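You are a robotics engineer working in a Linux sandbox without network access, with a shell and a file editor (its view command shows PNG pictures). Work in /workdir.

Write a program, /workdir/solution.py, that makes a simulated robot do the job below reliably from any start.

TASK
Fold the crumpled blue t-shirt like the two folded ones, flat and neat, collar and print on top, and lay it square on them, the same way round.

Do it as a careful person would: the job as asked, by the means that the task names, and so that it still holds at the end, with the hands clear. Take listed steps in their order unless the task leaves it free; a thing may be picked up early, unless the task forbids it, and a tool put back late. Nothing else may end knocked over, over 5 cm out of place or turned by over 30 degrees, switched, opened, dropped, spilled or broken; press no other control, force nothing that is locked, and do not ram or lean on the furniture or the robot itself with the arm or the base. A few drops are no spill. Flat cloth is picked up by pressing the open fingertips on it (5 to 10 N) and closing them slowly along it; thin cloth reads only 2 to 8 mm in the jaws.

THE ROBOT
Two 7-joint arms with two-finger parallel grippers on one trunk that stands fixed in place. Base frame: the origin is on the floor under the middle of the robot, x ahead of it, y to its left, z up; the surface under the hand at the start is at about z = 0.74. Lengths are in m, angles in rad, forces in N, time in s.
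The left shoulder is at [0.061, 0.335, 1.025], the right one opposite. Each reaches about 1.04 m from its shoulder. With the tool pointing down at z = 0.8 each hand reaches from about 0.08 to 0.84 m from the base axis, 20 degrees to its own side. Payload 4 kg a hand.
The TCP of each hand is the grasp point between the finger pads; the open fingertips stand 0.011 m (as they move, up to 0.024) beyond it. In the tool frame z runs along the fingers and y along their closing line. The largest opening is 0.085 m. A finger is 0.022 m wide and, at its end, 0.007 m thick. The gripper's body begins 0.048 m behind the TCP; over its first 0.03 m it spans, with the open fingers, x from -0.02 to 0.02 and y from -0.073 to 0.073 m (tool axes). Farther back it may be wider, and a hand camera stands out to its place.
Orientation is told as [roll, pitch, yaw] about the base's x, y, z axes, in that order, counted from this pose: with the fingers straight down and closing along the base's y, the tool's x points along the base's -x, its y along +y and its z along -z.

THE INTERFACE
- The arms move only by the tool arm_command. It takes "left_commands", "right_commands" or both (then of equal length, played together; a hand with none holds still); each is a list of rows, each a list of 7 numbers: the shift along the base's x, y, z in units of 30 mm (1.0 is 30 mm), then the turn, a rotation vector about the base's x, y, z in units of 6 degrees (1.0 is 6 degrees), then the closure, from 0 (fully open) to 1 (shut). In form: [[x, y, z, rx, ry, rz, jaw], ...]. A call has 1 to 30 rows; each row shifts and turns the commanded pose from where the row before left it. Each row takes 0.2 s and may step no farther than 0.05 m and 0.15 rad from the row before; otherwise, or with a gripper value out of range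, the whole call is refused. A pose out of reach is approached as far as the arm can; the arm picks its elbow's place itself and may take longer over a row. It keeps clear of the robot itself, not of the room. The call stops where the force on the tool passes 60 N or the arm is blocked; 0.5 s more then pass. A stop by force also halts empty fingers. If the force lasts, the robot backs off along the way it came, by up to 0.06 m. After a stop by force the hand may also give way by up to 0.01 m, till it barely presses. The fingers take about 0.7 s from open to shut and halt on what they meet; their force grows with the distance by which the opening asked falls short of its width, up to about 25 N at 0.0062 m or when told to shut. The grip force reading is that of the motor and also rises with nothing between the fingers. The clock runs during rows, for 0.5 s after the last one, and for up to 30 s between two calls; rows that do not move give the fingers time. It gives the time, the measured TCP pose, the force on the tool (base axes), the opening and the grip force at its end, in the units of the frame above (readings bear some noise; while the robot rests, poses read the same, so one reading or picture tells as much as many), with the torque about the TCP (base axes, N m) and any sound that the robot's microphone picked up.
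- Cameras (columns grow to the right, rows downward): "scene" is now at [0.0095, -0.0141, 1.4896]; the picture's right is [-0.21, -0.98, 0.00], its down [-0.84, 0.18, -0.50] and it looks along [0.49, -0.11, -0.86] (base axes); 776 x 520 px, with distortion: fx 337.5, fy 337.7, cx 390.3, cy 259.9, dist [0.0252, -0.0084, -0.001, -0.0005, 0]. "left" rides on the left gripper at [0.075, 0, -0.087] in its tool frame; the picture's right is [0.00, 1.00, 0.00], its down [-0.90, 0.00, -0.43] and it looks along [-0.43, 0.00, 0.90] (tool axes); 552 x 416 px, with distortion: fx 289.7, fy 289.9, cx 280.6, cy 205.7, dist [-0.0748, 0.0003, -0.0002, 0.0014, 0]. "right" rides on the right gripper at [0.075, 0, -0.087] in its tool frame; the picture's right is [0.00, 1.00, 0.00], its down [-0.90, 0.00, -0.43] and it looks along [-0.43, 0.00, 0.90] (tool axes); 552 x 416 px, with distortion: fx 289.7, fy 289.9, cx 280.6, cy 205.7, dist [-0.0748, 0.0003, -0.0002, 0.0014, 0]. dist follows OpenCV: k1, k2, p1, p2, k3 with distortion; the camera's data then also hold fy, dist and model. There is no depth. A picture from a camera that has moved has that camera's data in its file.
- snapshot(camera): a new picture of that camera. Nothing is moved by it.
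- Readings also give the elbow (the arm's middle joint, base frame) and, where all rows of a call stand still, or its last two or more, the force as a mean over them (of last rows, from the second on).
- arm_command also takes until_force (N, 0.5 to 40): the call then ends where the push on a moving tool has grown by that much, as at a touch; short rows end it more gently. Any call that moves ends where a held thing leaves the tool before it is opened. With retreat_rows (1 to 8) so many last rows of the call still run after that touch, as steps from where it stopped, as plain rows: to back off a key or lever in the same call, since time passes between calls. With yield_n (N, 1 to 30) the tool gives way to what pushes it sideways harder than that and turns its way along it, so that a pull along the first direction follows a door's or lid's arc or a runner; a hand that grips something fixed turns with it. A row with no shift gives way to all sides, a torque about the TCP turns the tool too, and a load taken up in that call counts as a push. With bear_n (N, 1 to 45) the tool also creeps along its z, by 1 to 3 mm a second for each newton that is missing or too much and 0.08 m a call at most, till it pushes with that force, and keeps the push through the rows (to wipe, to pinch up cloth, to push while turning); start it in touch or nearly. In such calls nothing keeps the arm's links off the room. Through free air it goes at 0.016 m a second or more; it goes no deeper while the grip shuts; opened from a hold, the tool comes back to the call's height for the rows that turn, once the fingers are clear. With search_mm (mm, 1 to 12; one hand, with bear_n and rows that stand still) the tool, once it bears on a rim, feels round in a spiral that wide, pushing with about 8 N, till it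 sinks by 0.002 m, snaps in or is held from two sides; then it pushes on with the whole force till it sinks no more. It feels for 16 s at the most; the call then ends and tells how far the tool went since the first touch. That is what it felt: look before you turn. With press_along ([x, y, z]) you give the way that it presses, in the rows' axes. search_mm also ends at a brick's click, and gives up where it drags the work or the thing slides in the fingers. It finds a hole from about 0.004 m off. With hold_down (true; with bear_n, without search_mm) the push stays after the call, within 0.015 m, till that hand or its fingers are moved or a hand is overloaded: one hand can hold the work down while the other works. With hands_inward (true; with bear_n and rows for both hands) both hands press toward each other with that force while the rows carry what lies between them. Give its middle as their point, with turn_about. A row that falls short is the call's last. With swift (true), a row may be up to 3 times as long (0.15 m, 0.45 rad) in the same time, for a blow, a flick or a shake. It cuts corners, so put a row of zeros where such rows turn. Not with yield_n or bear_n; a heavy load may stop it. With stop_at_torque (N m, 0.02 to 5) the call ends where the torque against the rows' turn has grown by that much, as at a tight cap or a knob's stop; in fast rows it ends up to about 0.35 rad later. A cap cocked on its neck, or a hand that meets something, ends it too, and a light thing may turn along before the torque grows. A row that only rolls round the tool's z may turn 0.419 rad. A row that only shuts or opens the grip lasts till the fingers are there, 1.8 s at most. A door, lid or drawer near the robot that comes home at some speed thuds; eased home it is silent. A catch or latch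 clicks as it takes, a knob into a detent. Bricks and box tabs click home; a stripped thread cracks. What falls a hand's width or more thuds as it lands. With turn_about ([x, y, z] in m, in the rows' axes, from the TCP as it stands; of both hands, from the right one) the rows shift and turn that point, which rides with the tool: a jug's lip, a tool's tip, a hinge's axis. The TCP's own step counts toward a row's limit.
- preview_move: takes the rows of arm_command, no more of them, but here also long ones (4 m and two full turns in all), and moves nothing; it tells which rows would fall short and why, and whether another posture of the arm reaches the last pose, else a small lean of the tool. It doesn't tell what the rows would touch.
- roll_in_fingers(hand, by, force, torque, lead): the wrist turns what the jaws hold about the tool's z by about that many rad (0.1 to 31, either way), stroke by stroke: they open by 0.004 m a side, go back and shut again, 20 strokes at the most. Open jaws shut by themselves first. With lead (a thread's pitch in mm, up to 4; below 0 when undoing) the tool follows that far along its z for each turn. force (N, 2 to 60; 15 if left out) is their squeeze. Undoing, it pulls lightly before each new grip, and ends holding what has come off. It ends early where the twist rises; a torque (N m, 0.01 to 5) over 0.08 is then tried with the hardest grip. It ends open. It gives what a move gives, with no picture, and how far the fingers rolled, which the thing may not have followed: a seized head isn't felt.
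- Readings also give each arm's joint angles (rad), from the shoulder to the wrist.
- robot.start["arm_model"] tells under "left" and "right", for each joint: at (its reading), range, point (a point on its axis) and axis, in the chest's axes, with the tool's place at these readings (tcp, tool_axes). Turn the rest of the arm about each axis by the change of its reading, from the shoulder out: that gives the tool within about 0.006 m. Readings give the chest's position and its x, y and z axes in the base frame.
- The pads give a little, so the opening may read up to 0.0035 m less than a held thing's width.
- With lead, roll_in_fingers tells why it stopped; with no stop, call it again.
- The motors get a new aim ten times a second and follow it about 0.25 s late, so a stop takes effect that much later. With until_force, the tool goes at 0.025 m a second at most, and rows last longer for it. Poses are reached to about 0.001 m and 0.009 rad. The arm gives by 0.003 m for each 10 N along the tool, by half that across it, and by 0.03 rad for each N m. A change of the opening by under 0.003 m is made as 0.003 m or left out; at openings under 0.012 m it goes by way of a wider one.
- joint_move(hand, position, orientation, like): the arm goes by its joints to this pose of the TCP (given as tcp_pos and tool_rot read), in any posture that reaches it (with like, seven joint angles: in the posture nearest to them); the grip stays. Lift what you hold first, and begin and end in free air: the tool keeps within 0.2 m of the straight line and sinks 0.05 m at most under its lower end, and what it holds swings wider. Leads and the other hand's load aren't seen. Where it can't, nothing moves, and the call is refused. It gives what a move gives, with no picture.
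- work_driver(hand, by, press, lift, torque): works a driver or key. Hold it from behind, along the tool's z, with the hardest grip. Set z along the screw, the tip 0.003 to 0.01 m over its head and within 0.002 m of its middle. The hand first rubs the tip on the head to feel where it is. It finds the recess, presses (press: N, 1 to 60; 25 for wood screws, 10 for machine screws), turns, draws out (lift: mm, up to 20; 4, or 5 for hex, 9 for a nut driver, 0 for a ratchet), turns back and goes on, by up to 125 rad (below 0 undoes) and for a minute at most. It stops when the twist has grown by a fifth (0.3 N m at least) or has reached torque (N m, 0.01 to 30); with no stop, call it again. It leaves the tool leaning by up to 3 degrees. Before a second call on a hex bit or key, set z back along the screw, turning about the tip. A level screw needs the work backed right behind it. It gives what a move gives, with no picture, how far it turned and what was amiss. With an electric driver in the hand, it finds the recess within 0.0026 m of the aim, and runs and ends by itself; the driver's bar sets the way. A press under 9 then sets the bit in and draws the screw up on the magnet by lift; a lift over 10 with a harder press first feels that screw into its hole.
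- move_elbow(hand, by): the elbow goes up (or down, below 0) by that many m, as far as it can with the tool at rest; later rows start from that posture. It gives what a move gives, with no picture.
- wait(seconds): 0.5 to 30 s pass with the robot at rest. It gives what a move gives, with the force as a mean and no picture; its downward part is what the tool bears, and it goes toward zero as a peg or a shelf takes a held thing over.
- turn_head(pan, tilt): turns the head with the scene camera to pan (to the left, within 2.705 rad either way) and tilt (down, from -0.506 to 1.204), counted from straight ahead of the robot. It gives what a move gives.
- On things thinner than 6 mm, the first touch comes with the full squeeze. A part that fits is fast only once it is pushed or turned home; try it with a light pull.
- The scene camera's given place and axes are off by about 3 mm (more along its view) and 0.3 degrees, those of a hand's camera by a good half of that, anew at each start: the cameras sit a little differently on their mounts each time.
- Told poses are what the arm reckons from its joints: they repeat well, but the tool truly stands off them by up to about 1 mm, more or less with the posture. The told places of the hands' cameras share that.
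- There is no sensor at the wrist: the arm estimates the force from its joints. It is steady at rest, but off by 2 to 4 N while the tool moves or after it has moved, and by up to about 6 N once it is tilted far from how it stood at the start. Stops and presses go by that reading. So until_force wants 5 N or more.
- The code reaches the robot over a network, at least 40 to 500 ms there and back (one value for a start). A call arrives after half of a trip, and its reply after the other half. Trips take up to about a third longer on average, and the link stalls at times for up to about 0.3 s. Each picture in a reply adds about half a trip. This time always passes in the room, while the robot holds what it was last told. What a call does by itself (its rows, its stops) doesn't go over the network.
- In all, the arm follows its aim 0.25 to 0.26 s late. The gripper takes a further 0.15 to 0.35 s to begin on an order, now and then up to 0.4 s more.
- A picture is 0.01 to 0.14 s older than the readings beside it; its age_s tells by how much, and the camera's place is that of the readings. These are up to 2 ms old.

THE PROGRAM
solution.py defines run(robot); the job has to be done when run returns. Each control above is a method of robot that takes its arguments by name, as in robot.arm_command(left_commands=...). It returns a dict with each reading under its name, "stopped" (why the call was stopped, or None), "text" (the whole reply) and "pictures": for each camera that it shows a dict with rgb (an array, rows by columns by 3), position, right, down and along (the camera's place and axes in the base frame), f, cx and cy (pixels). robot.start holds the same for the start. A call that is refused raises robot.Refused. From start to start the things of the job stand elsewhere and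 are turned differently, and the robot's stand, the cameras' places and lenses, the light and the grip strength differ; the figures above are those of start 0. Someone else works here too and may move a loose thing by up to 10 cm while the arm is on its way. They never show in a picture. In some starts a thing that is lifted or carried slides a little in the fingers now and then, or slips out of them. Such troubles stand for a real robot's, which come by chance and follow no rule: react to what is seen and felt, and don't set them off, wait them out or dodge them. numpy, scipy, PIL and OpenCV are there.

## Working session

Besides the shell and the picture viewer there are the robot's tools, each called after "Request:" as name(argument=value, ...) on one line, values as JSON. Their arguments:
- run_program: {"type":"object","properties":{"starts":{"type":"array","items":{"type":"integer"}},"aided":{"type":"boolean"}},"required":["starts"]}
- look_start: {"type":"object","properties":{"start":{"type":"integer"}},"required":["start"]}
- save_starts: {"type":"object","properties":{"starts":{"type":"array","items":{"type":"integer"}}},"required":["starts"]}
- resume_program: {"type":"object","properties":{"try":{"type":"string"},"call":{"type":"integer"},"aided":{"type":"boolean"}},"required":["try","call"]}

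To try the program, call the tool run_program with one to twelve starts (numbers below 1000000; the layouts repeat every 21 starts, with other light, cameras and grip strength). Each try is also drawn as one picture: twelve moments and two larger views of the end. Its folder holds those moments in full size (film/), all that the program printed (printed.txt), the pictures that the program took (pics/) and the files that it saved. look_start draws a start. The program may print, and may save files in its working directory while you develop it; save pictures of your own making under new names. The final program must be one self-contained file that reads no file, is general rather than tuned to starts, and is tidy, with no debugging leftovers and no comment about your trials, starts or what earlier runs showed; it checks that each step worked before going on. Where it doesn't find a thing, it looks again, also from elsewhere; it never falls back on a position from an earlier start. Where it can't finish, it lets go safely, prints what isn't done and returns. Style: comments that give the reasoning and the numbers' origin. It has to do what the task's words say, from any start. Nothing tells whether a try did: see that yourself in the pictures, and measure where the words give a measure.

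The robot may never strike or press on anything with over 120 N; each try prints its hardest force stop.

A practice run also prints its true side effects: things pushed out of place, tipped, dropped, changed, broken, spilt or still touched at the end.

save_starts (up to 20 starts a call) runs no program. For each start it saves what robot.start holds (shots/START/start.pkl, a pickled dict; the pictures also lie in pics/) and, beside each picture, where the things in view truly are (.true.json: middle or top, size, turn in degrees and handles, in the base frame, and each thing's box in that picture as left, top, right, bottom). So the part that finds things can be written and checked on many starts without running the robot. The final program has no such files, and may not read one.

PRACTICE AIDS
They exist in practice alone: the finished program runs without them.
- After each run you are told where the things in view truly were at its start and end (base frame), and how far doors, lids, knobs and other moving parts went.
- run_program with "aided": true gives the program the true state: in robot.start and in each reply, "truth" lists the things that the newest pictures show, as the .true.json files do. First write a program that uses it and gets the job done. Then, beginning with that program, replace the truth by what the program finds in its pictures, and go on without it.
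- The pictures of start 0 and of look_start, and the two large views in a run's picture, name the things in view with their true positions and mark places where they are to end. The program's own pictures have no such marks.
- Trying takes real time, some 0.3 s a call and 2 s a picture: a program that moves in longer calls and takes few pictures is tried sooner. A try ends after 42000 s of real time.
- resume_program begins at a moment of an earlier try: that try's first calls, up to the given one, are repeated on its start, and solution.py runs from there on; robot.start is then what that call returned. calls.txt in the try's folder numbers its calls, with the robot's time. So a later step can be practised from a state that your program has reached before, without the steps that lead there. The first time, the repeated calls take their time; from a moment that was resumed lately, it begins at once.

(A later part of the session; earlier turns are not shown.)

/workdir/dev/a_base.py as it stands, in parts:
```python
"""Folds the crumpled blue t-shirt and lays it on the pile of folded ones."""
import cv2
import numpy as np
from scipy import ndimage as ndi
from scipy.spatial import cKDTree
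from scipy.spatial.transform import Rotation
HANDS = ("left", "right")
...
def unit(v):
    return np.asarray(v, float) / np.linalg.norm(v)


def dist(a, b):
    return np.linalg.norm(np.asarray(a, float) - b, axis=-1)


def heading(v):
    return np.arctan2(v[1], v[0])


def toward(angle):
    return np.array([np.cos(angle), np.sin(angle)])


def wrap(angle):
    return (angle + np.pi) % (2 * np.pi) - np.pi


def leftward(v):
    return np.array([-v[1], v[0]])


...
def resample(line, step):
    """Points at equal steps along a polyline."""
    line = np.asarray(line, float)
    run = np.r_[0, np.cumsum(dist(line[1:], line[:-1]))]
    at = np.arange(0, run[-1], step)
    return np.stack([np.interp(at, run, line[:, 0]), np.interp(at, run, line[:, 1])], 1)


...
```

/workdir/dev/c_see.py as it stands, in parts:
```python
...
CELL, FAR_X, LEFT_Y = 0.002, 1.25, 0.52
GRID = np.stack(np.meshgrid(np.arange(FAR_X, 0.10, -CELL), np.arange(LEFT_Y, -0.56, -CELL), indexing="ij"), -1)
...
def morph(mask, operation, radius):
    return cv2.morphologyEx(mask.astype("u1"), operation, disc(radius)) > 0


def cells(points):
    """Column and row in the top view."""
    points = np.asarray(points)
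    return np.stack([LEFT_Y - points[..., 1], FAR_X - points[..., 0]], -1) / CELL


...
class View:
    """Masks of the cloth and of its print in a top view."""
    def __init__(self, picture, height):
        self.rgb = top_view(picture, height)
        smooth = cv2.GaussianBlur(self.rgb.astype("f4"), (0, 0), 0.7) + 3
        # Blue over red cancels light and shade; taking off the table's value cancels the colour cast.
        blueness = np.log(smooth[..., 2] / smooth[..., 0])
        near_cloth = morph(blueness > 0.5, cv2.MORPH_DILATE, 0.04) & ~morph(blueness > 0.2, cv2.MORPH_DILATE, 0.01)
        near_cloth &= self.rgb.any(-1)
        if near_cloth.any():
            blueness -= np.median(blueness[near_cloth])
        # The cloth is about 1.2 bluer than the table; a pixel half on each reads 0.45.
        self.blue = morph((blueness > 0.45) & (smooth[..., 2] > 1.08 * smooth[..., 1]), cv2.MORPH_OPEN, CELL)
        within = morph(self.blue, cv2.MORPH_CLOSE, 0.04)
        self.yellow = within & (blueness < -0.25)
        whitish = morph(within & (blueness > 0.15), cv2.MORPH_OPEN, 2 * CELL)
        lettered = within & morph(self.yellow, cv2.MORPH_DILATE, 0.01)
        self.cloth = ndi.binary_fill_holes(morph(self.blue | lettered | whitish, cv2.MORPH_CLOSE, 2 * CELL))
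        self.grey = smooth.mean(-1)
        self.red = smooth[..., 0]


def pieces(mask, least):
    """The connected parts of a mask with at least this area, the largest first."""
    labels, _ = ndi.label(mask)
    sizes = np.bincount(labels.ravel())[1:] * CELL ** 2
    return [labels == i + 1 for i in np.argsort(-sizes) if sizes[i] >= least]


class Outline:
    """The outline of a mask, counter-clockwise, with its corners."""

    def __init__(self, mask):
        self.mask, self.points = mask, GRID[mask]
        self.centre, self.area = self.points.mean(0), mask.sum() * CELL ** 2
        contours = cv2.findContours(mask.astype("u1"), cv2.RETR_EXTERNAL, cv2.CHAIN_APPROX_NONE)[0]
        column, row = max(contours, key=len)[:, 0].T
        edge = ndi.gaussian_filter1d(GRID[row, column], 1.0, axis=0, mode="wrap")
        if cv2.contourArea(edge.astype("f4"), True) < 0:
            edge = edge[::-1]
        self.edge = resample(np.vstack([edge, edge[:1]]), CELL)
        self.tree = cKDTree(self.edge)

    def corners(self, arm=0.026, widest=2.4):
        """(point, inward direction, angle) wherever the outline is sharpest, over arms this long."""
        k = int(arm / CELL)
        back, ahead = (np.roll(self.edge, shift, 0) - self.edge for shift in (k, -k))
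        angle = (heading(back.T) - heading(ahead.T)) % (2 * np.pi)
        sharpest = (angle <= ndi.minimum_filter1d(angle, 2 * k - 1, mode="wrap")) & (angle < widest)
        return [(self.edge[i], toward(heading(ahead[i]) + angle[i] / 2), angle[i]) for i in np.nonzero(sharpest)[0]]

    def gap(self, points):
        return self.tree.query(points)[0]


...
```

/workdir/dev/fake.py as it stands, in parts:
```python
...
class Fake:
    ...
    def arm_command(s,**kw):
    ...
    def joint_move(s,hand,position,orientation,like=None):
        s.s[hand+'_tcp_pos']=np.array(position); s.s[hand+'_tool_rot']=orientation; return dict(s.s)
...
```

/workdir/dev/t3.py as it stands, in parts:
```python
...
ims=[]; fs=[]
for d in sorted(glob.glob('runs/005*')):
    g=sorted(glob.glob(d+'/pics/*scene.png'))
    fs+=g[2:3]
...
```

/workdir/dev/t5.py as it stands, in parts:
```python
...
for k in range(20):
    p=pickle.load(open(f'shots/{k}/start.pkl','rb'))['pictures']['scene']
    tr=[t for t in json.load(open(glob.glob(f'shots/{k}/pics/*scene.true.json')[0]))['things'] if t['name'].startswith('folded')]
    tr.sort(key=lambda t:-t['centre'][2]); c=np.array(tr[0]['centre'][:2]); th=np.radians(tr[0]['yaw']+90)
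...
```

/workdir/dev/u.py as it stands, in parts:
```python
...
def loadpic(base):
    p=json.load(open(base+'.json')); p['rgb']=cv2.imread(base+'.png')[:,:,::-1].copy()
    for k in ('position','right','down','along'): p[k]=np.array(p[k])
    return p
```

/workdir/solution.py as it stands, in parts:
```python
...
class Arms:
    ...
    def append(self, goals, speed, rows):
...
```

View /workdir/dev/m.jpg

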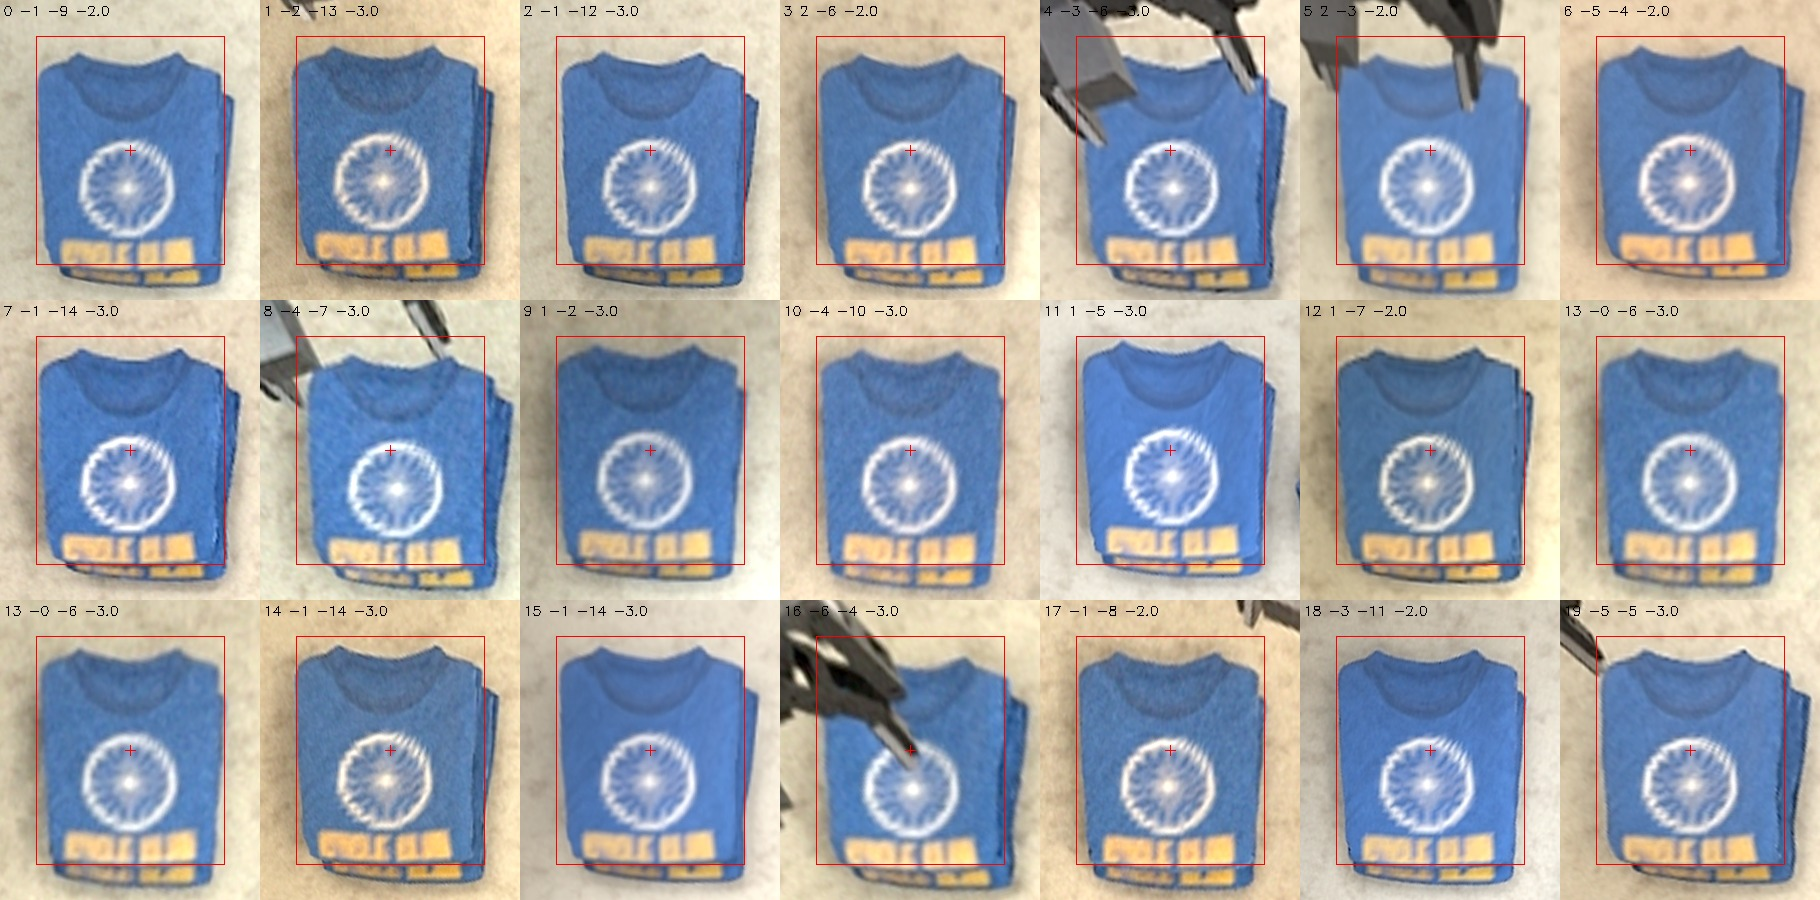

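```bash
cd /workdir; cat > dev/b_arms.py <<'E'

# ---------------------------------------------------------------- the arms

SHOULDER_AT = {"left": np.array([0.061, 0.335, 1.025]), "right": np.array([0.061, -0.335, 1.025])}
UPPER_ARM, FOREARM = 0.421, 0.314       # link lengths, from robot.start["arm_model"]
TIP = 0.024                             # the shut fingertips stand this far beyond the TCP
WRIST = 0.3095 + TIP                    # from the fingertips to the wrist's centre
JAWS = 0.085                            # largest opening
TOOL_DOWN = Rotation.from_matrix(np.diag([-1.0, 1.0, -1.0]))
# Balls that cover a hand: distance behind the fingertips, offset to the camera's side, radius.
HAND_BALLS = np.array([(0.03, 0, 0.02), (0.09, 0, 0.045), (0.16, 0, 0.045), (0.24, 0, 0.05),
                       (WRIST, 0, 0.055), (0.111, 0.075, 0.025), (0.19, 0.055, 0.04)])
BALL_RADII = np.r_[HAND_BALLS[:, 2], 0.05, 0.05, 0.06]


def tool_rotation(stance):
    """The tool's rotation for a stance [lean x, lean y, facing], or for an array of them.

    The hand starts upright, its camera toward the heading "facing" and its fingers closing across
    that; the fingers then swing toward the lean vector by its length in rad. With the lean along
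    the facing both fingertips stay level, so such a hand can pinch on the table.
    """
    x, y, facing = np.moveaxis(np.asarray(stance, float), -1, 0)
    return (Rotation.from_rotvec(np.stack([y, -x, 0 * x], -1))
            * Rotation.from_rotvec(np.stack([0 * x, 0 * x, facing + np.pi], -1)) * TOOL_DOWN)


def postures(hand, tip, stances):
    """For an array of stances: the balls that cover the arm (elbow up), and how strained it is."""
    axes = tool_rotation(stances).as_matrix()
    x, z = axes[:, :, 0], axes[:, :, 2]
    balls = tip - HAND_BALLS[:, :1] * z[:, None] + HAND_BALLS[:, 1:2] * x[:, None]
    wrist = tip - WRIST * z
    length = dist(wrist, SHOULDER_AT[hand])[:, None]
    line = (wrist - SHOULDER_AT[hand]) / length
    up = np.array([0, 0, 1.0]) - line * line[:, 2:]
    foot = (UPPER_ARM ** 2 - FOREARM ** 2 + length ** 2) / (2 * length)
    rise = np.sqrt(np.maximum(UPPER_ARM ** 2 - foot ** 2, 0))
    elbow = SHOULDER_AT[hand] + foot * line + rise * up / dist(up, 0)[:, None]
    forearm = wrist[:, None] + np.array([0.33, 0.67, 1.0])[:, None] * (elbow - wrist)[:, None]
    bend = np.arccos(np.clip(np.sum((wrist - elbow) * z, -1) / dist(wrist, elbow), -1, 1))
    # The arm is straight at 0.735 m and folded at 0.24 m, and its wrist bends by 2.04 rad at most.
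    # The left wrist also keeps off the wall that runs along the table's left edge.
    excess = ((length[:, 0] - 0.69) / 0.02, (0.32 - length[:, 0]) / 0.04, (bend - 1.75) / 0.1,
              (wrist[:, 1] - 0.35) / 0.01)
    return np.concatenate([balls, forearm], 1), sum(np.maximum(e, 0) ** 2 for e in excess)


def choose_stances(poses, tips, facings, level=False, lean=(0, 0)):
    """Stances for the hands in tips: within reach, clear of each other and little changed.

    A level hand leans along its facing, which then is only a wish; any other keeps the facing
    given and leans as it needs, by preference as in lean.
    """
    options = {}
    for hand in HANDS:
        now = poses[hand]
        if hand not in tips:
            options[hand] = now[None, 3:6], postures(hand, now[:3], now[None, 3:6])[0], np.zeros(1)
            continue
        tip = np.asarray(tips[hand], float)
        if level:
            radial = heading(tip - SHOULDER_AT[hand])
            facing, size = (a.ravel() for a in np.meshgrid(radial + np.arange(-1.3, 1.31, 0.1),
                                                           np.arange(0, 1.2, 0.06)))
            stances = np.c_[(size * toward(facing)).T, facing]
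            # The fingers are alike, so a facing half a turn off does as well.
            cost = 0.8 * np.sin(facing - facings[hand]) ** 2 + 0.1 * (facing - radial) ** 2 + size ** 2
        else:
            leans = np.mgrid[-0.48:1.45:0.08, -1.12:1.13:0.08].reshape(2, -1).T
            stances = np.c_[leans, np.full(len(leans), facings[hand])]
            cost = dist(leans, lean) ** 2 + 0.5 * dist(leans, now[3:5]) ** 2
        balls, strain = postures(hand, tip, stances)
        best = np.argsort(cost + strain)[:160]
        options[hand] = stances[best], balls[best], (cost + strain)[best]
    a, b = (options[hand][1].reshape(-1, 3) for hand in HANDS)
    count = len(BALL_RADII)
    apart = cdist(a, b).reshape(-1, count, len(b) // count, count) - BALL_RADII[:, None, None] - BALL_RADII
    crowding = (np.maximum(0.055 - apart.min((1, 3)), 0) / 0.02) ** 2
    cost = options["left"][2][:, None] + options["right"][2] + crowding
    picks = np.unravel_index(np.argmin(cost), cost.shape)
    return {hand: options[hand][0][i] for hand, i in zip(HANDS, picks) if hand in tips}


class Arms:
    """Keeps each hand's commanded pose as [fingertips x, y, z, lean x, lean y, facing, opening].

    Moves are queued with to() and by() and then played in as few calls as possible by run().
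    """

    def __init__(self, robot):
        self.robot, self.reading = robot, robot.start
        self.pose, self.rotation, self.queue, self.used = {}, {}, [], set()
        for hand in HANDS:
            self.sync(hand, self.opening(hand) if self.opening(hand) > 0.015 else 0.0)

    def opening(self, hand):
        return self.reading[hand + "_opening"]

    def measured(self, hand):
        rotation = Rotation.from_euler("xyz", self.reading[hand + "_tool_rot"]) * TOOL_DOWN
        return self.reading[hand + "_tcp_pos"] + rotation.apply([0, 0, TIP]), rotation

    def sync(self, hand, opening):
        """Takes the measured pose as the commanded one, as the robot does after a stop."""
        tip, rotation = self.measured(hand)
        x, _, z = rotation.as_matrix().T
        lean = np.arccos(np.clip(-z[2], -1, 1)) * toward(heading(z))
        facing = heading(Rotation.from_rotvec([-lean[1], lean[0], 0]).apply(x))
        self.pose[hand], self.rotation[hand] = np.r_[tip, lean, facing, opening], rotation

    def last(self):
        return self.queue[-1] if self.queue else self.pose

    def tip(self, hand):
        return self.last()[hand][:3].copy()

    def to(self, tips, speed=0.3, rows=None, opening=None, stances=None, turn=0.0, lean=(0, 0)):
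        """Queues a straight move of the fingertips, in which the hands' facings change by turn."""
        start = self.last()
        stances = stances or choose_stances(start, tips, {h: start[h][5] + turn for h in tips}, lean=lean)
        goals = {h: np.r_[tips[h], stances[h], start[h][6] if opening is None else opening] for h in tips}
        if rows is None:
            # A row takes 0.2 s; it may turn 0.15 rad, or more if the call is swift (over 0.25 m/s).
            angle = max(dist(goals[h][3:6], start[h][3:6]) for h in tips)
            length = max(dist(goals[h][:3], start[h][:3]) for h in tips) + TIP * angle
            rows = int(np.ceil(max(length / (0.2 * speed), angle / max(0.14, 0.5 * speed), 1)))
        for part in np.arange(1, rows + 1) / rows:
            self.queue.append({h: start[h] + part * (goals.get(h, start[h]) - start[h]) for h in HANDS})
        self.used |= set(tips)

    def by(self, hands, shift, speed=0.3, rows=None, opening=None):
        """Queues the same shift for these hands, with their stances kept."""
        self.to({h: self.tip(h) + shift for h in hands}, speed, rows, opening,
                {h: self.last()[h][3:6] for h in hands})

    def run(self, **options):
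        """Plays the queue. False if the robot stopped or fell short; the rest is then dropped."""
        queue, hands, self.queue, self.used = self.queue, self.used, [], set()
        for first in range(0, len(queue), 30):
            rows = {hand: [] for hand in hands}
            for poses in queue[first:first + 30]:
                for hand in hands:
                    pose, rotation = poses[hand], tool_rotation(poses[hand][3:6])
                    shift = (pose[:3] - rotation.apply([0, 0, TIP])
                             - self.pose[hand][:3] + self.rotation[hand].apply([0, 0, TIP]))
                    turn = (rotation * self.rotation[hand].inv()).as_rotvec()
                    closure = np.clip(1 - pose[6] / JAWS, 0, 1)
                    rows[hand].append(np.r_[shift / 0.03, turn / np.radians(6), closure].round(6).tolist())
                    self.pose[hand], self.rotation[hand] = pose, rotation
            steps = np.vstack(list(rows.values()))
            swift = dist(steps[:, :3], 0).max() * 0.03 > 0.0495 or dist(steps[:, 3:6], 0).max() > 1.42
            self.reading = self.robot.arm_command(**{h + "_commands": r for h, r in rows.items()},
                                                  **(dict(options, swift=True) if swift else options))
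            astray = [h for h in hands
                      if self.reading["stopped"] or dist(self.measured(h)[0], self.pose[h][:3]) > 0.015]
            for hand in astray:
                self.sync(hand, self.pose[hand][6])
            if astray:
                return False
        return True

    def swing_to(self, hand, tip, stance, joints):
        """Goes by the joints to a pose, in the posture nearest to these joint angles."""
        rotation = tool_rotation(stance)
        self.reading = self.robot.joint_move(
            hand=hand, position=(tip - rotation.apply([0, 0, TIP])).tolist(),
            orientation=(rotation * TOOL_DOWN.inv()).as_euler("xyz").tolist(), like=joints)
        self.sync(hand, self.pose[hand][6])

E
sed -i 's/^from scipy.spatial import cKDTree/from scipy.spatial import cKDTree\nfrom scipy.spatial.distance import cdist/' dev/a_base.py
cat > dev/d_shirt.py <<'E'

# ---------------------------------------------------------------- the shirt and the pile

# The flat shirt's outline, measured in pictures: u from the hem to the collar, v from its middle line.
HEM, ARMPIT, CUFF, SLEEVE, SHOULDER, COLLAR, NAPE = np.array(
    [(0, 0.15), (0.24, 0.157), (0.232, 0.195), (0.312, 0.246), (0.382, 0.133), (0.43, 0.053), (0.416, 0)])
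HALF_OUTLINE = np.array([(0, 0), HEM, ARMPIT, CUFF, SLEEVE, SHOULDER, (0.416, 0.066), COLLAR, NAPE])
OUTLINE = np.vstack([resample(HALF_OUTLINE, 0.006), resample(HALF_OUTLINE[::-1] * [1, -1], 0.006)])
SIDE = resample([HEM - [0, 0.08], HEM, ARMPIT, CUFF, SLEEVE, (SLEEVE + SHOULDER) / 2], 0.008)
# A folded shirt of the pile, measured likewise. Its print is a wheel with a line of text below it.
FOLDED_LENGTH, FOLDED_WIDTH, PILE_HEIGHT = 0.225, 0.186, 0.041
WHEEL_RADIUS, WHEEL_BELOW_MIDDLE, TEXT_BELOW_WHEEL, TEXT_SIZE = 0.044, 0.034, 0.065, (0.024, 0.132)


class Frame:
    """Coordinates on the table: u along a heading, v to its left (or to its right, with side -1)."""

    def __init__(self, origin, angle, side=1):
        self.origin, self.angle, self.side = np.asarray(origin, float), angle, side
        self.axes = np.array([toward(angle), side * leftward(toward(angle))])

    def world(self, points):
        return self.origin + np.asarray(points) @ self.axes

    def local(self, points):
        return (np.asarray(points)[..., :2] - self.origin) @ self.axes.T

    def fitted(self, model, outline):
        """This frame, shifted and turned till the model's points lie on the outline."""
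        frame = self
        for limit in np.linspace(0.04, 0.008, 25):
            points = frame.world(model)
            gap, index = outline.tree.query(points)
            weight = 1 / (1 + (gap / limit) ** 2)[:, None] ** 2
            targets = outline.edge[index]
            start, end = ((weight * p).sum(0) / weight.sum() for p in (points, targets))
            spread = (weight * (points - start)).T @ (targets - end)
            turn = np.arctan2(spread[0, 1] - spread[1, 0], np.trace(spread))
            frame = Frame(Frame(end, turn).world(frame.origin - start), frame.angle + turn, frame.side)
        return frame


def rectangle(length, width, centre=(0, 0)):
    return centre + np.array([(-1, -1), (1, -1), (1, 1), (-1, 1)]) * [length / 2, width / 2]


def find_side(outline, held=()):
    """The hem corner and sleeve tip of a side of the shirt that lies free, or None.

    Each pair of corners at the right distance is tried as those two; between them the outline then
    has to follow the side seam, the notch of the armpit and the cuff.
    """
    corners = [c for c in outline.corners() if all(dist(c.point, h) > 0.08 for h in held)]
    best, found = 0.009, None
    for hem, sleeve in itertools.permutations(corners, 2):
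        scale = dist(hem.point, sleeve.point) / dist(HEM, SLEEVE)
        for side in (1, -1) if 0.82 < scale < 1.1 else ():
            angle = heading(sleeve.point - hem.point) - side * heading(SLEEVE - HEM)
            frame = Frame(hem.point, angle, side)
            if frame.axes[1] @ hem.inward > 0:
                continue
            model = scale * (SIDE - HEM)
            frame = frame.fitted(model, outline)
            error = np.sqrt(np.mean(np.minimum(outline.gap(frame.world(model)), 0.03) ** 2))
            if error < best:
                best, found = error, (hem, sleeve)
    return found, best


def find_print(view, near=None):
    """The frame of a folded shirt that lies print up in this view, u toward its collar, or None."""
    light = (view.cloth & ~view.blue).astype("f4") + 0.5 * np.clip(view.red / cv2.medianBlur(view.red.astype("u1"), 31) - 1, 0, 2) * view.cloth
    size = int(0.06 / CELL)
    radius = CELL * np.hypot(*np.mgrid[-size:size + 1, -size:size + 1])
    ring, beside = np.abs(radius - WHEEL_RADIUS) < 0.003, np.abs(np.abs(radius - WHEEL_RADIUS) - 0.009) < 0.002
    score = cv2.filter2D(light, -1, (ring / ring.sum() - beside / beside.sum()).astype("f4"))
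    if near is not None:
        score[dist(GRID, near) > 0.15] = 0
    peak = score > score.max() - 0.05
    peak &= dist(GRID, GRID[np.unravel_index(score.argmax(), score.shape)]) < 0.01
    wheel = GRID[peak].mean(0)
    letters = GRID[view.yellow & (dist(GRID, wheel) < 0.11)]
    if score.max() < 0.15 or len(letters) < 60:
        return None, score.max(), len(letters)
    angles = heading(wheel - letters.mean(0)) + np.arange(-0.4, 0.4, 0.005)
    fits = []
    for angle in angles:
        u, v = np.abs(Frame(wheel, angle).local(letters) + [TEXT_BELOW_WHEEL, 0]).T
        fits.append(np.sum(np.exp(-(2 * u / TEXT_SIZE[0]) ** 2 - (2 * v / TEXT_SIZE[1]) ** 8)))
    angle = angles[np.argmax(fits)]
    return Frame(wheel + WHEEL_BELOW_MIDDLE * toward(angle), angle), score.max(), len(letters)

E
python3 - <<'E'
s=open('/workdir/dev/c_see.py').read()
s=s.replace("""        return [(self.edge[i], toward(heading(ahead[i]) + angle[i] / 2), angle[i]) for i in np.nonzero(sharpest)[0]]""","""        return [Corner(self.edge[i], toward(heading(ahead[i]) + angle[i] / 2), angle[i])
                for i in np.nonzero(sharpest)[0]]""")
s=s.replace('class Outline:','Corner = collections.namedtuple("Corner", "point inward angle")\n\n\nclass Outline:')
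open('/workdir/dev/c_see.py','w').write(s)
s=open('/workdir/dev/a_base.py').read()
s=s.replace("import cv2\n","import collections\nimport itertools\n\nimport cv2\n")
open('/workdir/dev/a_base.py','w').write(s)
E
cat > dev/load.py <<'E'
import sys,glob,json,time,pickle,re; sys.path.insert(0,'dev')
exec(''.join(open(f'dev/{n}.py').read() for n in ('a_base','b_arms','c_see','d_shirt')))
from u import loadpic
np.set_printoptions(suppress=True,precision=4,linewidth=200)
def px(q): return cells(q).round().astype(int)
E
cat > dev/t6.py <<'E'
exec(open('dev/load.py').read())
for k in range(20):
    p=pickle.load(open(f'shots/{k}/start.pkl','rb'))['pictures']['scene']
    tr=[t for t in json.load(open(glob.glob(f'shots/{k}/pics/*scene.true.json')[0]))['things'] if t['name'].startswith('folded')]
    tr.sort(key=lambda t:-t['centre'][2]); F=Frame(tr[0]['centre'][:2],np.radians(tr[0]['yaw']+90))
    f,sc,n=find_print(View(p,PILE_HEIGHT))
    print(k,round(sc,2),n,f and (F.local(f.origin)*1000).round(0),f and round(np.degrees(wrap(f.angle-F.angle)),1))
fs=[]
for d in sorted(glob.glob('runs/005*')): 
    g=sorted(glob.glob(d+'/pics/*scene.png')); fs+=g[2:3]
fs+=[f'runs/006_start{k}/pics/{n:03d}_scene.png' for k,ns in ((1,(17,19,25)),(2,(17,24,31)),(4,(16,23,25,31)),(5,(17,24))) for n in ns]
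ims=[]
for f in fs:
    v=View(loadpic(f[:-4]),0.004); m=[m for m in pieces(v.cloth,0.01) if GRID[m].mean(0)[1]<0][0]; o=Outline(m)
    t=time.time(); r,e=find_side(o); t=time.time()-t
    im=v.rgb[:,:,::-1].copy(); cv2.polylines(im,[px(o.edge)],True,(0,255,0),1)
    if r:
        cv2.circle(im,tuple(px(r[0].point)),4,(0,0,255),2); cv2.circle(im,tuple(px(r[1].point)),4,(0,255,255),2)
    cx=int(px(o.centre)[1]); im=im[max(cx-130,0):max(cx-130,0)+260,200:]
    cv2.putText(im,f[5:17]+f' {e*1000:.1f} {t:.2f}',(3,15),0,0.45,(0,0,0),1); ims.append(im)
cv2.imwrite('dev/m.jpg',np.vstack([np.hstack(ims[i:i+6]) for i in range(0,len(ims),6)]),[1,90])
E
python3 dev/t6.py
```

```text
0 1.33 369 [-4.  3.] -1.4
1 1.33 443 [3. 8.] -0.8
2 1.26 444 [-2. -1.] -1.7
3 1.19 439 [-4.  0.] -0.6
4 1.09 365 [-4. -2.] -1.3
5 1.14 455 [-2.  3.] -0.8
6 1.3 68 [2. 5.] 4.3
7 1.27 377 [1. 1.] -1.2
8 1.19 347 [-4. -7.] -1.4
9 1.26 361 [4. 5.] -1.9
10 1.23 408 [-0.  0.] -1.2
11 1.28 428 [ 9. -2.] -0.9
12 1.24 315 [1. 3.] -0.6
13 1.17 336 [2. 0.] -0.8
14 1.34 492 [4. 4.] -1.3
15 1.24 348 [3. 1.] -1.0
16 0.95 23 None None
17 1.29 417 [-2.  2.] -0.8
18 1.28 476 [-0.  3.] -0.8
19 1.25 136 [-1.  2.] 3.0
```

View /workdir/dev/m.jpg

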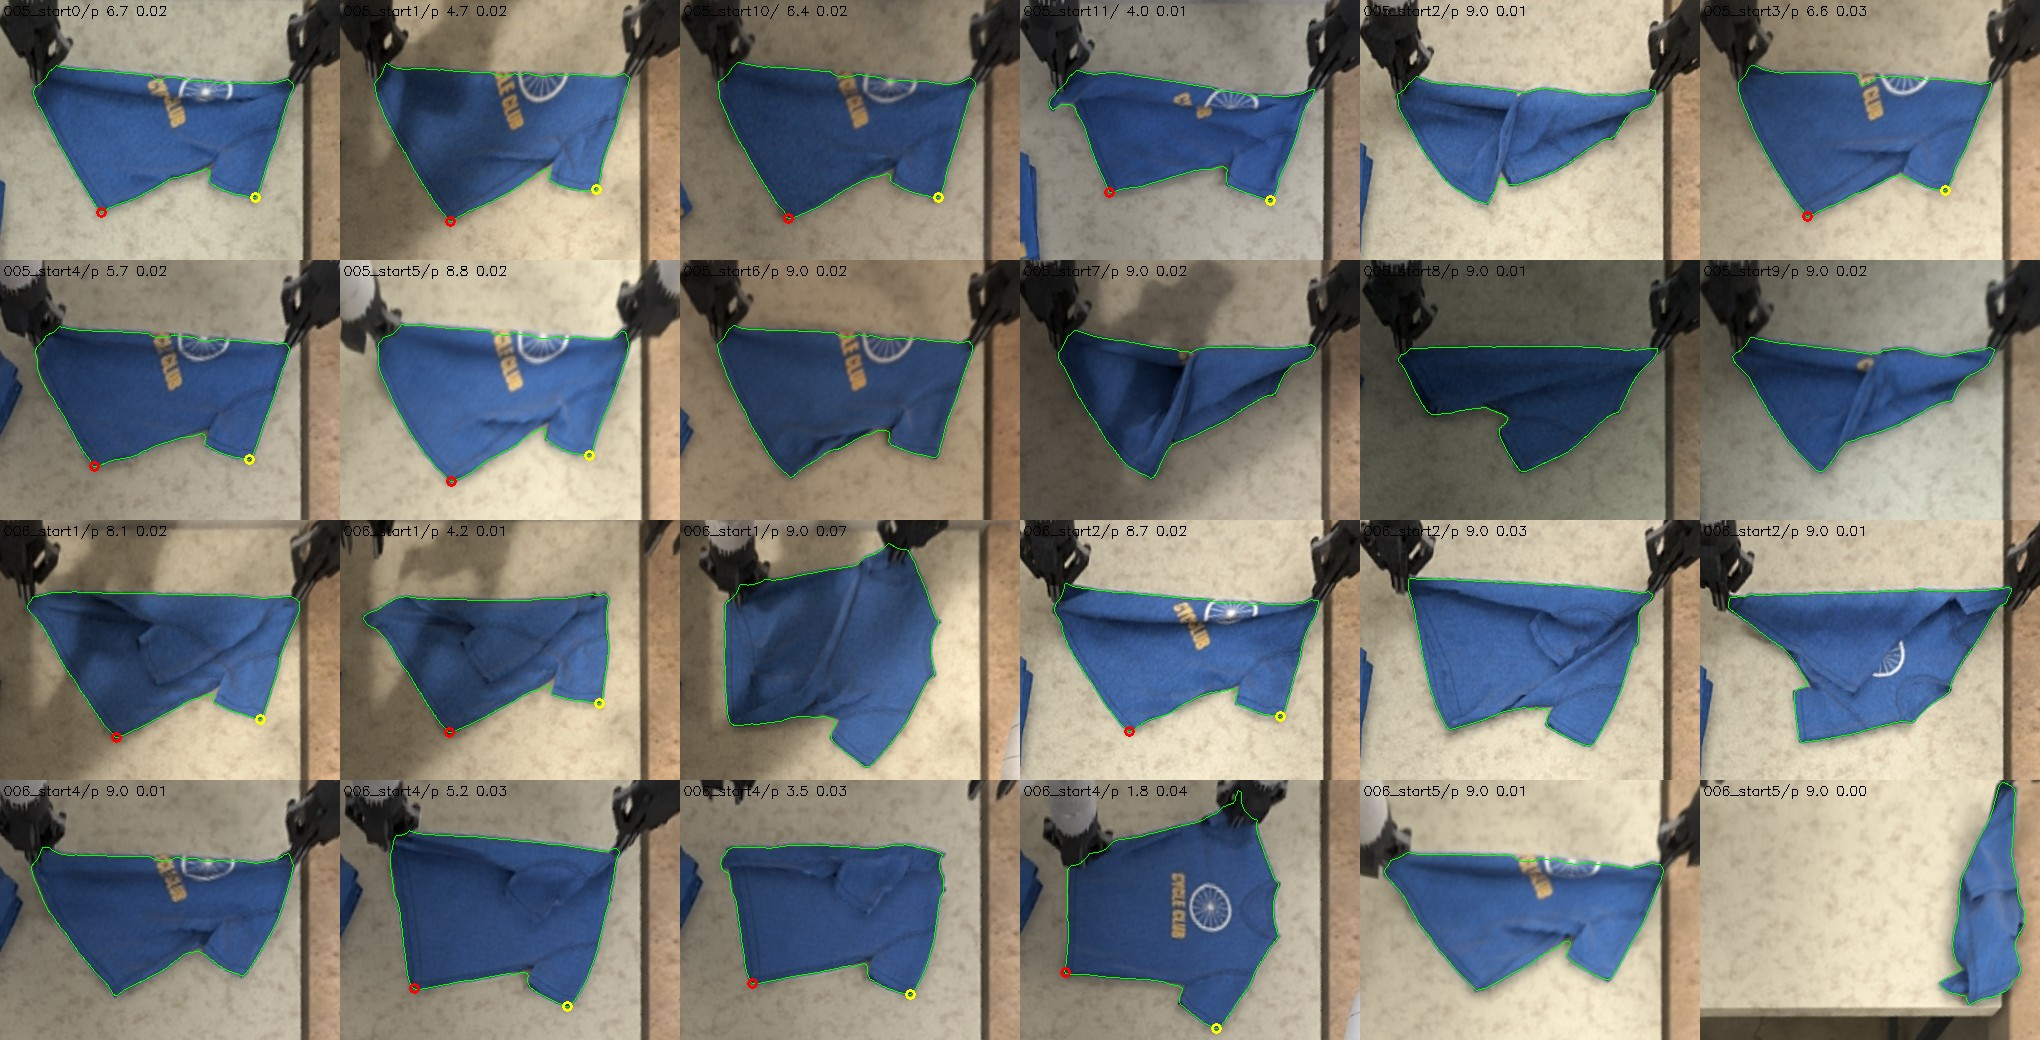

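```bash
cd /workdir; python3 - <<'E'
s=open('dev/d_shirt.py').read()
a=s.index('def find_side'); b=s.index('def find_print')
s=s[:a]+'''def find_side(outline, held=()):
    """The hem corner and the sleeve tip of a side of the shirt that lies free, or None.

    From the one to the other the outline runs straight to the notch of the armpit and then round
    the cuff. Lengths along the outline hardly change when the sleeve swings, so these are compared
    with the flat shirt's, each in units of how much it varies.
    """
    corners = [c for c in outline.corners(widest=2.2) if all(dist(c.point, h) > 0.08 for h in held)]
    best, found = 14, None
    for hem, sleeve in itertools.permutations(corners, 2):
        for way in (1, -1):
            steps = way * (sleeve.index - hem.index) % len(outline.edge)
            if not 0.28 < steps * CELL < 0.46:
                continue
            path = outline.edge[(hem.index + way * np.arange(steps + 1)) % len(outline.edge)]

            def depth(part):
                return way * (part - part[0]) @ leftward(unit(part[-1] - part[0]))

            notch = int(np.clip(np.argmax(depth(path)), 5, steps - 5))
            seen = np.array([dist(hem.point, sleeve.point), notch * CELL, (steps - notch) * CELL,
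                             depth(path)[notch], -depth(path[notch:]).min(), np.abs(depth(path[:notch])).max(),
                             hem.angle, sleeve.angle])
            flat = [0.31, 0.23, 0.13, 0.06, 0.026, 0.0, 1.55, 1.75]
            error = np.sum(((seen - flat) / [0.025, 0.025, 0.02, 0.02, 0.01, 0.01, 0.25, 0.25]) ** 2)
            if DBG and error < 60: print('   ', round(error, 1), seen)
            if error < best:
                best, found = error, (hem, sleeve)
    return found, best


'''+s[b:]
s=s.replace('''SIDE = resample([HEM - [0, 0.08], HEM, ARMPIT, CUFF, SLEEVE, (SLEEVE + SHOULDER) / 2], 0.008)\n''','DBG = False\n')
open('dev/d_shirt.py','w').write(s)
s=open('dev/c_see.py').read()
s=s.replace('"point inward angle"','"point inward angle index"').replace("angle[i] / 2), angle[i])","angle[i] / 2), angle[i], i)")
s=s.replace("self.yellow = within & (blueness < -0.25)","self.yellow = morph(self.blue, cv2.MORPH_DILATE, 0.02) & (blueness < -0.25) & (GRID[..., 1] > -0.47)")
s=s.replace("morph(self.blue | lettered | whitish,","morph(self.blue | self.yellow | lettered | whitish,")
open('dev/c_see.py','w').write(s)
E
sed -i 's/^fs=\[\]/DBG=True; fs=[]/; s/{e\*1000:.1f}/{e:.1f}/; s/    t=time.time(); r,e/    print(f); t=time.time(); r,e/' dev/t6.py; python3 dev/t6.py
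```

```text
0 1.33 421 [-4.  3.] -1.0
1 1.33 468 [3. 8.] -0.9
2 1.26 461 [-2. -1.] -1.7
3 1.19 451 [-4.  0.] -0.9
4 1.09 359 [-4. -2.] -1.3
5 1.14 435 [-2.  2.] -1.1
6 1.3 363 [2. 2.] -0.6
7 1.27 414 [1. 1.] -1.1
8 1.19 354 [-4. -7.] -1.5
9 1.26 422 [4. 5.] -1.6
10 1.23 400 [-0. -0.] -1.7
11 1.28 422 [ 9. -3.] -1.3
12 1.24 377 [1. 3.] -0.7
13 1.17 373 [ 2. -0.] -1.3
14 1.34 522 [4. 4.] -1.4
15 1.24 407 [3. 1.] -1.4
16 0.95 279 [-4. -2.] -0.9
17 1.29 434 [-2.  1.] -1.3
18 1.28 475 [-0.  3.] -1.0
19 1.25 414 [-1. -1.] -1.6
runs/005_start0/pics/013_scene.png
    2.4 [0.3087 0.228  0.13   0.0657 0.0208 0.0086 1.805  1.8696]
    52.8 [0.3087 0.13   0.228  0.0657 0.0005 0.0212 1.8696 1.805 ]
runs/005_start1/pics/013_scene.png
    2.8 [0.2979 0.22   0.124  0.0613 0.02   0.0054 1.7955 1.9581]
    49.6 [0.2979 0.124  0.22   0.0613 0.0051 0.0203 1.9581 1.7955]
runs/005_start10/pics/013_scene.png
    4.7 [0.3032 0.218  0.122  0.0607 0.0133 0.007  1.8929 1.8738]
    46.8 [0.3032 0.122  0.218  0.0607 0.0041 0.0138 1.8738 1.8929]
runs/005_start11/pics/013_scene.png
    1.4 [0.3223 0.234  0.134  0.0623 0.0233 0.0042 1.7594 1.8316]
    54.3 [0.3223 0.134  0.234  0.0623 0.0031 0.0239 1.8316 1.7594]
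runs/005_start2/pics/013_scene.png
runs/005_start3/pics/013_scene.png
    11.7 [0.282  0.19   0.112  0.0464 0.0037 0.0018 1.8171 1.9246]
    41.5 [0.282  0.112  0.19   0.0464 0.0017 0.0056 1.9246 1.8171]
runs/005_start4/pics/013_scene.png
    3.8 [0.3106 0.226  0.122  0.0554 0.0164 0.0041 1.8938 1.9379]
    52.4 [0.3106 0.122  0.226  0.0554 0.0036 0.017  1.9379 1.8938]
runs/005_start5/pics/013_scene.png
    6.7 [0.2807 0.212  0.122  0.0708 0.0177 0.0037 2.0052 1.8608]
    48.0 [0.2807 0.122  0.212  0.0708 0.0035 0.0181 1.8608 2.0052]
runs/005_start6/pics/013_scene.png
    5.9 [0.2904 0.2    0.142  0.0684 0.0155 0.0101 1.8136 1.8152]
    35.8 [0.2904 0.142  0.2    0.0684 0.0003 0.0162 1.8152 1.8136]
runs/005_start7/pics/013_scene.png
runs/005_start8/pics/013_scene.png
    50.5 [0.3333 0.284  0.132  0.0608 0.0225 0.066  1.7621 1.9454]
runs/005_start9/pics/013_scene.png
    33.5 [0.2881 0.242  0.05   0.0015 0.0035 0.0138 1.7944 1.7241]
runs/006_start1/pics/017_scene.png
    6.5 [0.2912 0.208  0.122  0.0622 0.0114 0.0052 1.95   1.7565]
    43.1 [0.2912 0.122  0.208  0.0622 0.0017 0.012  1.7565 1.95  ]
runs/006_start1/pics/019_scene.png
    27.4 [0.2859 0.226  0.064  0.0107 0.0039 0.0045 1.9723 1.4373]
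    5.2 [0.3065 0.218  0.12   0.0542 0.0134 0.0034 1.9723 1.7252]
    47.1 [0.3065 0.12   0.218  0.0542 0.0034 0.0138 1.7252 1.9723]
runs/006_start1/pics/025_scene.png
    19.2 [0.3079 0.232  0.088  0.024  0.0017 0.0041 2.0528 2.0482]
    9.7 [0.2837 0.19   0.152  0.0697 0.0195 0.0048 1.9976 1.9637]
    32.4 [0.2837 0.152  0.19   0.0697 0.0046 0.0202 1.9637 1.9976]
runs/006_start2/pics/017_scene.png
    3.4 [0.3047 0.228  0.128  0.0633 0.0216 0.012  1.8334 1.902 ]
    54.2 [0.3047 0.128  0.228  0.0633 0.0007 0.0224 1.902  1.8334]
runs/006_start2/pics/024_scene.png
    10.6 [0.2857 0.184  0.152  0.0625 0.0174 0.0074 1.94   2.036 ]
    31.4 [0.2857 0.152  0.184  0.0625 0.0019 0.0179 2.036  1.94  ]
    50.7 [0.3255 0.29   0.044  0.0095 0.0027 0.0186 2.036  1.0885]
runs/006_start2/pics/031_scene.png
    1.9 [0.3169 0.232  0.138  0.0656 0.0228 0.0122 1.5357 1.7249]
    49.2 [0.3169 0.138  0.232  0.0656 0.0092 0.0234 1.7249 1.5357]
runs/006_start4/pics/016_scene.png
    13.5 [0.2592 0.19   0.106  0.0626 0.0053 0.006  1.6477 1.9349]
    46.4 [0.2592 0.106  0.19   0.0626 0.0018 0.0056 1.9349 1.6477]
runs/006_start4/pics/023_scene.png
    5.4 [0.3087 0.226  0.12   0.0575 0.016  0.0027 1.9943 1.9886]
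    54.6 [0.3087 0.12   0.226  0.0575 0.0027 0.0166 1.9886 1.9943]
runs/006_start4/pics/025_scene.png
    5.2 [0.3165 0.23   0.122  0.0541 0.0188 0.0031 1.9803 2.0364]
    57.4 [0.3165 0.122  0.23   0.0541 0.0031 0.0192 2.0364 1.9803]
    59.8 [0.2873 0.28   0.018  0.0003 0.0016 0.0224 2.0364 1.7539]
runs/006_start4/pics/031_scene.png
    53.9 [0.3767 0.292  0.106  0.0225 0.0015 0.0214 2.0625 0.6082]
    1.4 [0.3236 0.23   0.132  0.0539 0.0212 0.0056 1.6033 1.915 ]
    53.6 [0.3236 0.132  0.23   0.0539 0.0023 0.0219 1.915  1.6033]
runs/006_start5/pics/017_scene.png
    11.0 [0.2666 0.208  0.134  0.0826 0.0234 0.006  2.1051 1.9293]
    48.5 [0.2666 0.134  0.208  0.0826 0.0059 0.0242 1.9293 2.1051]
runs/006_start5/pics/024_scene.png
```

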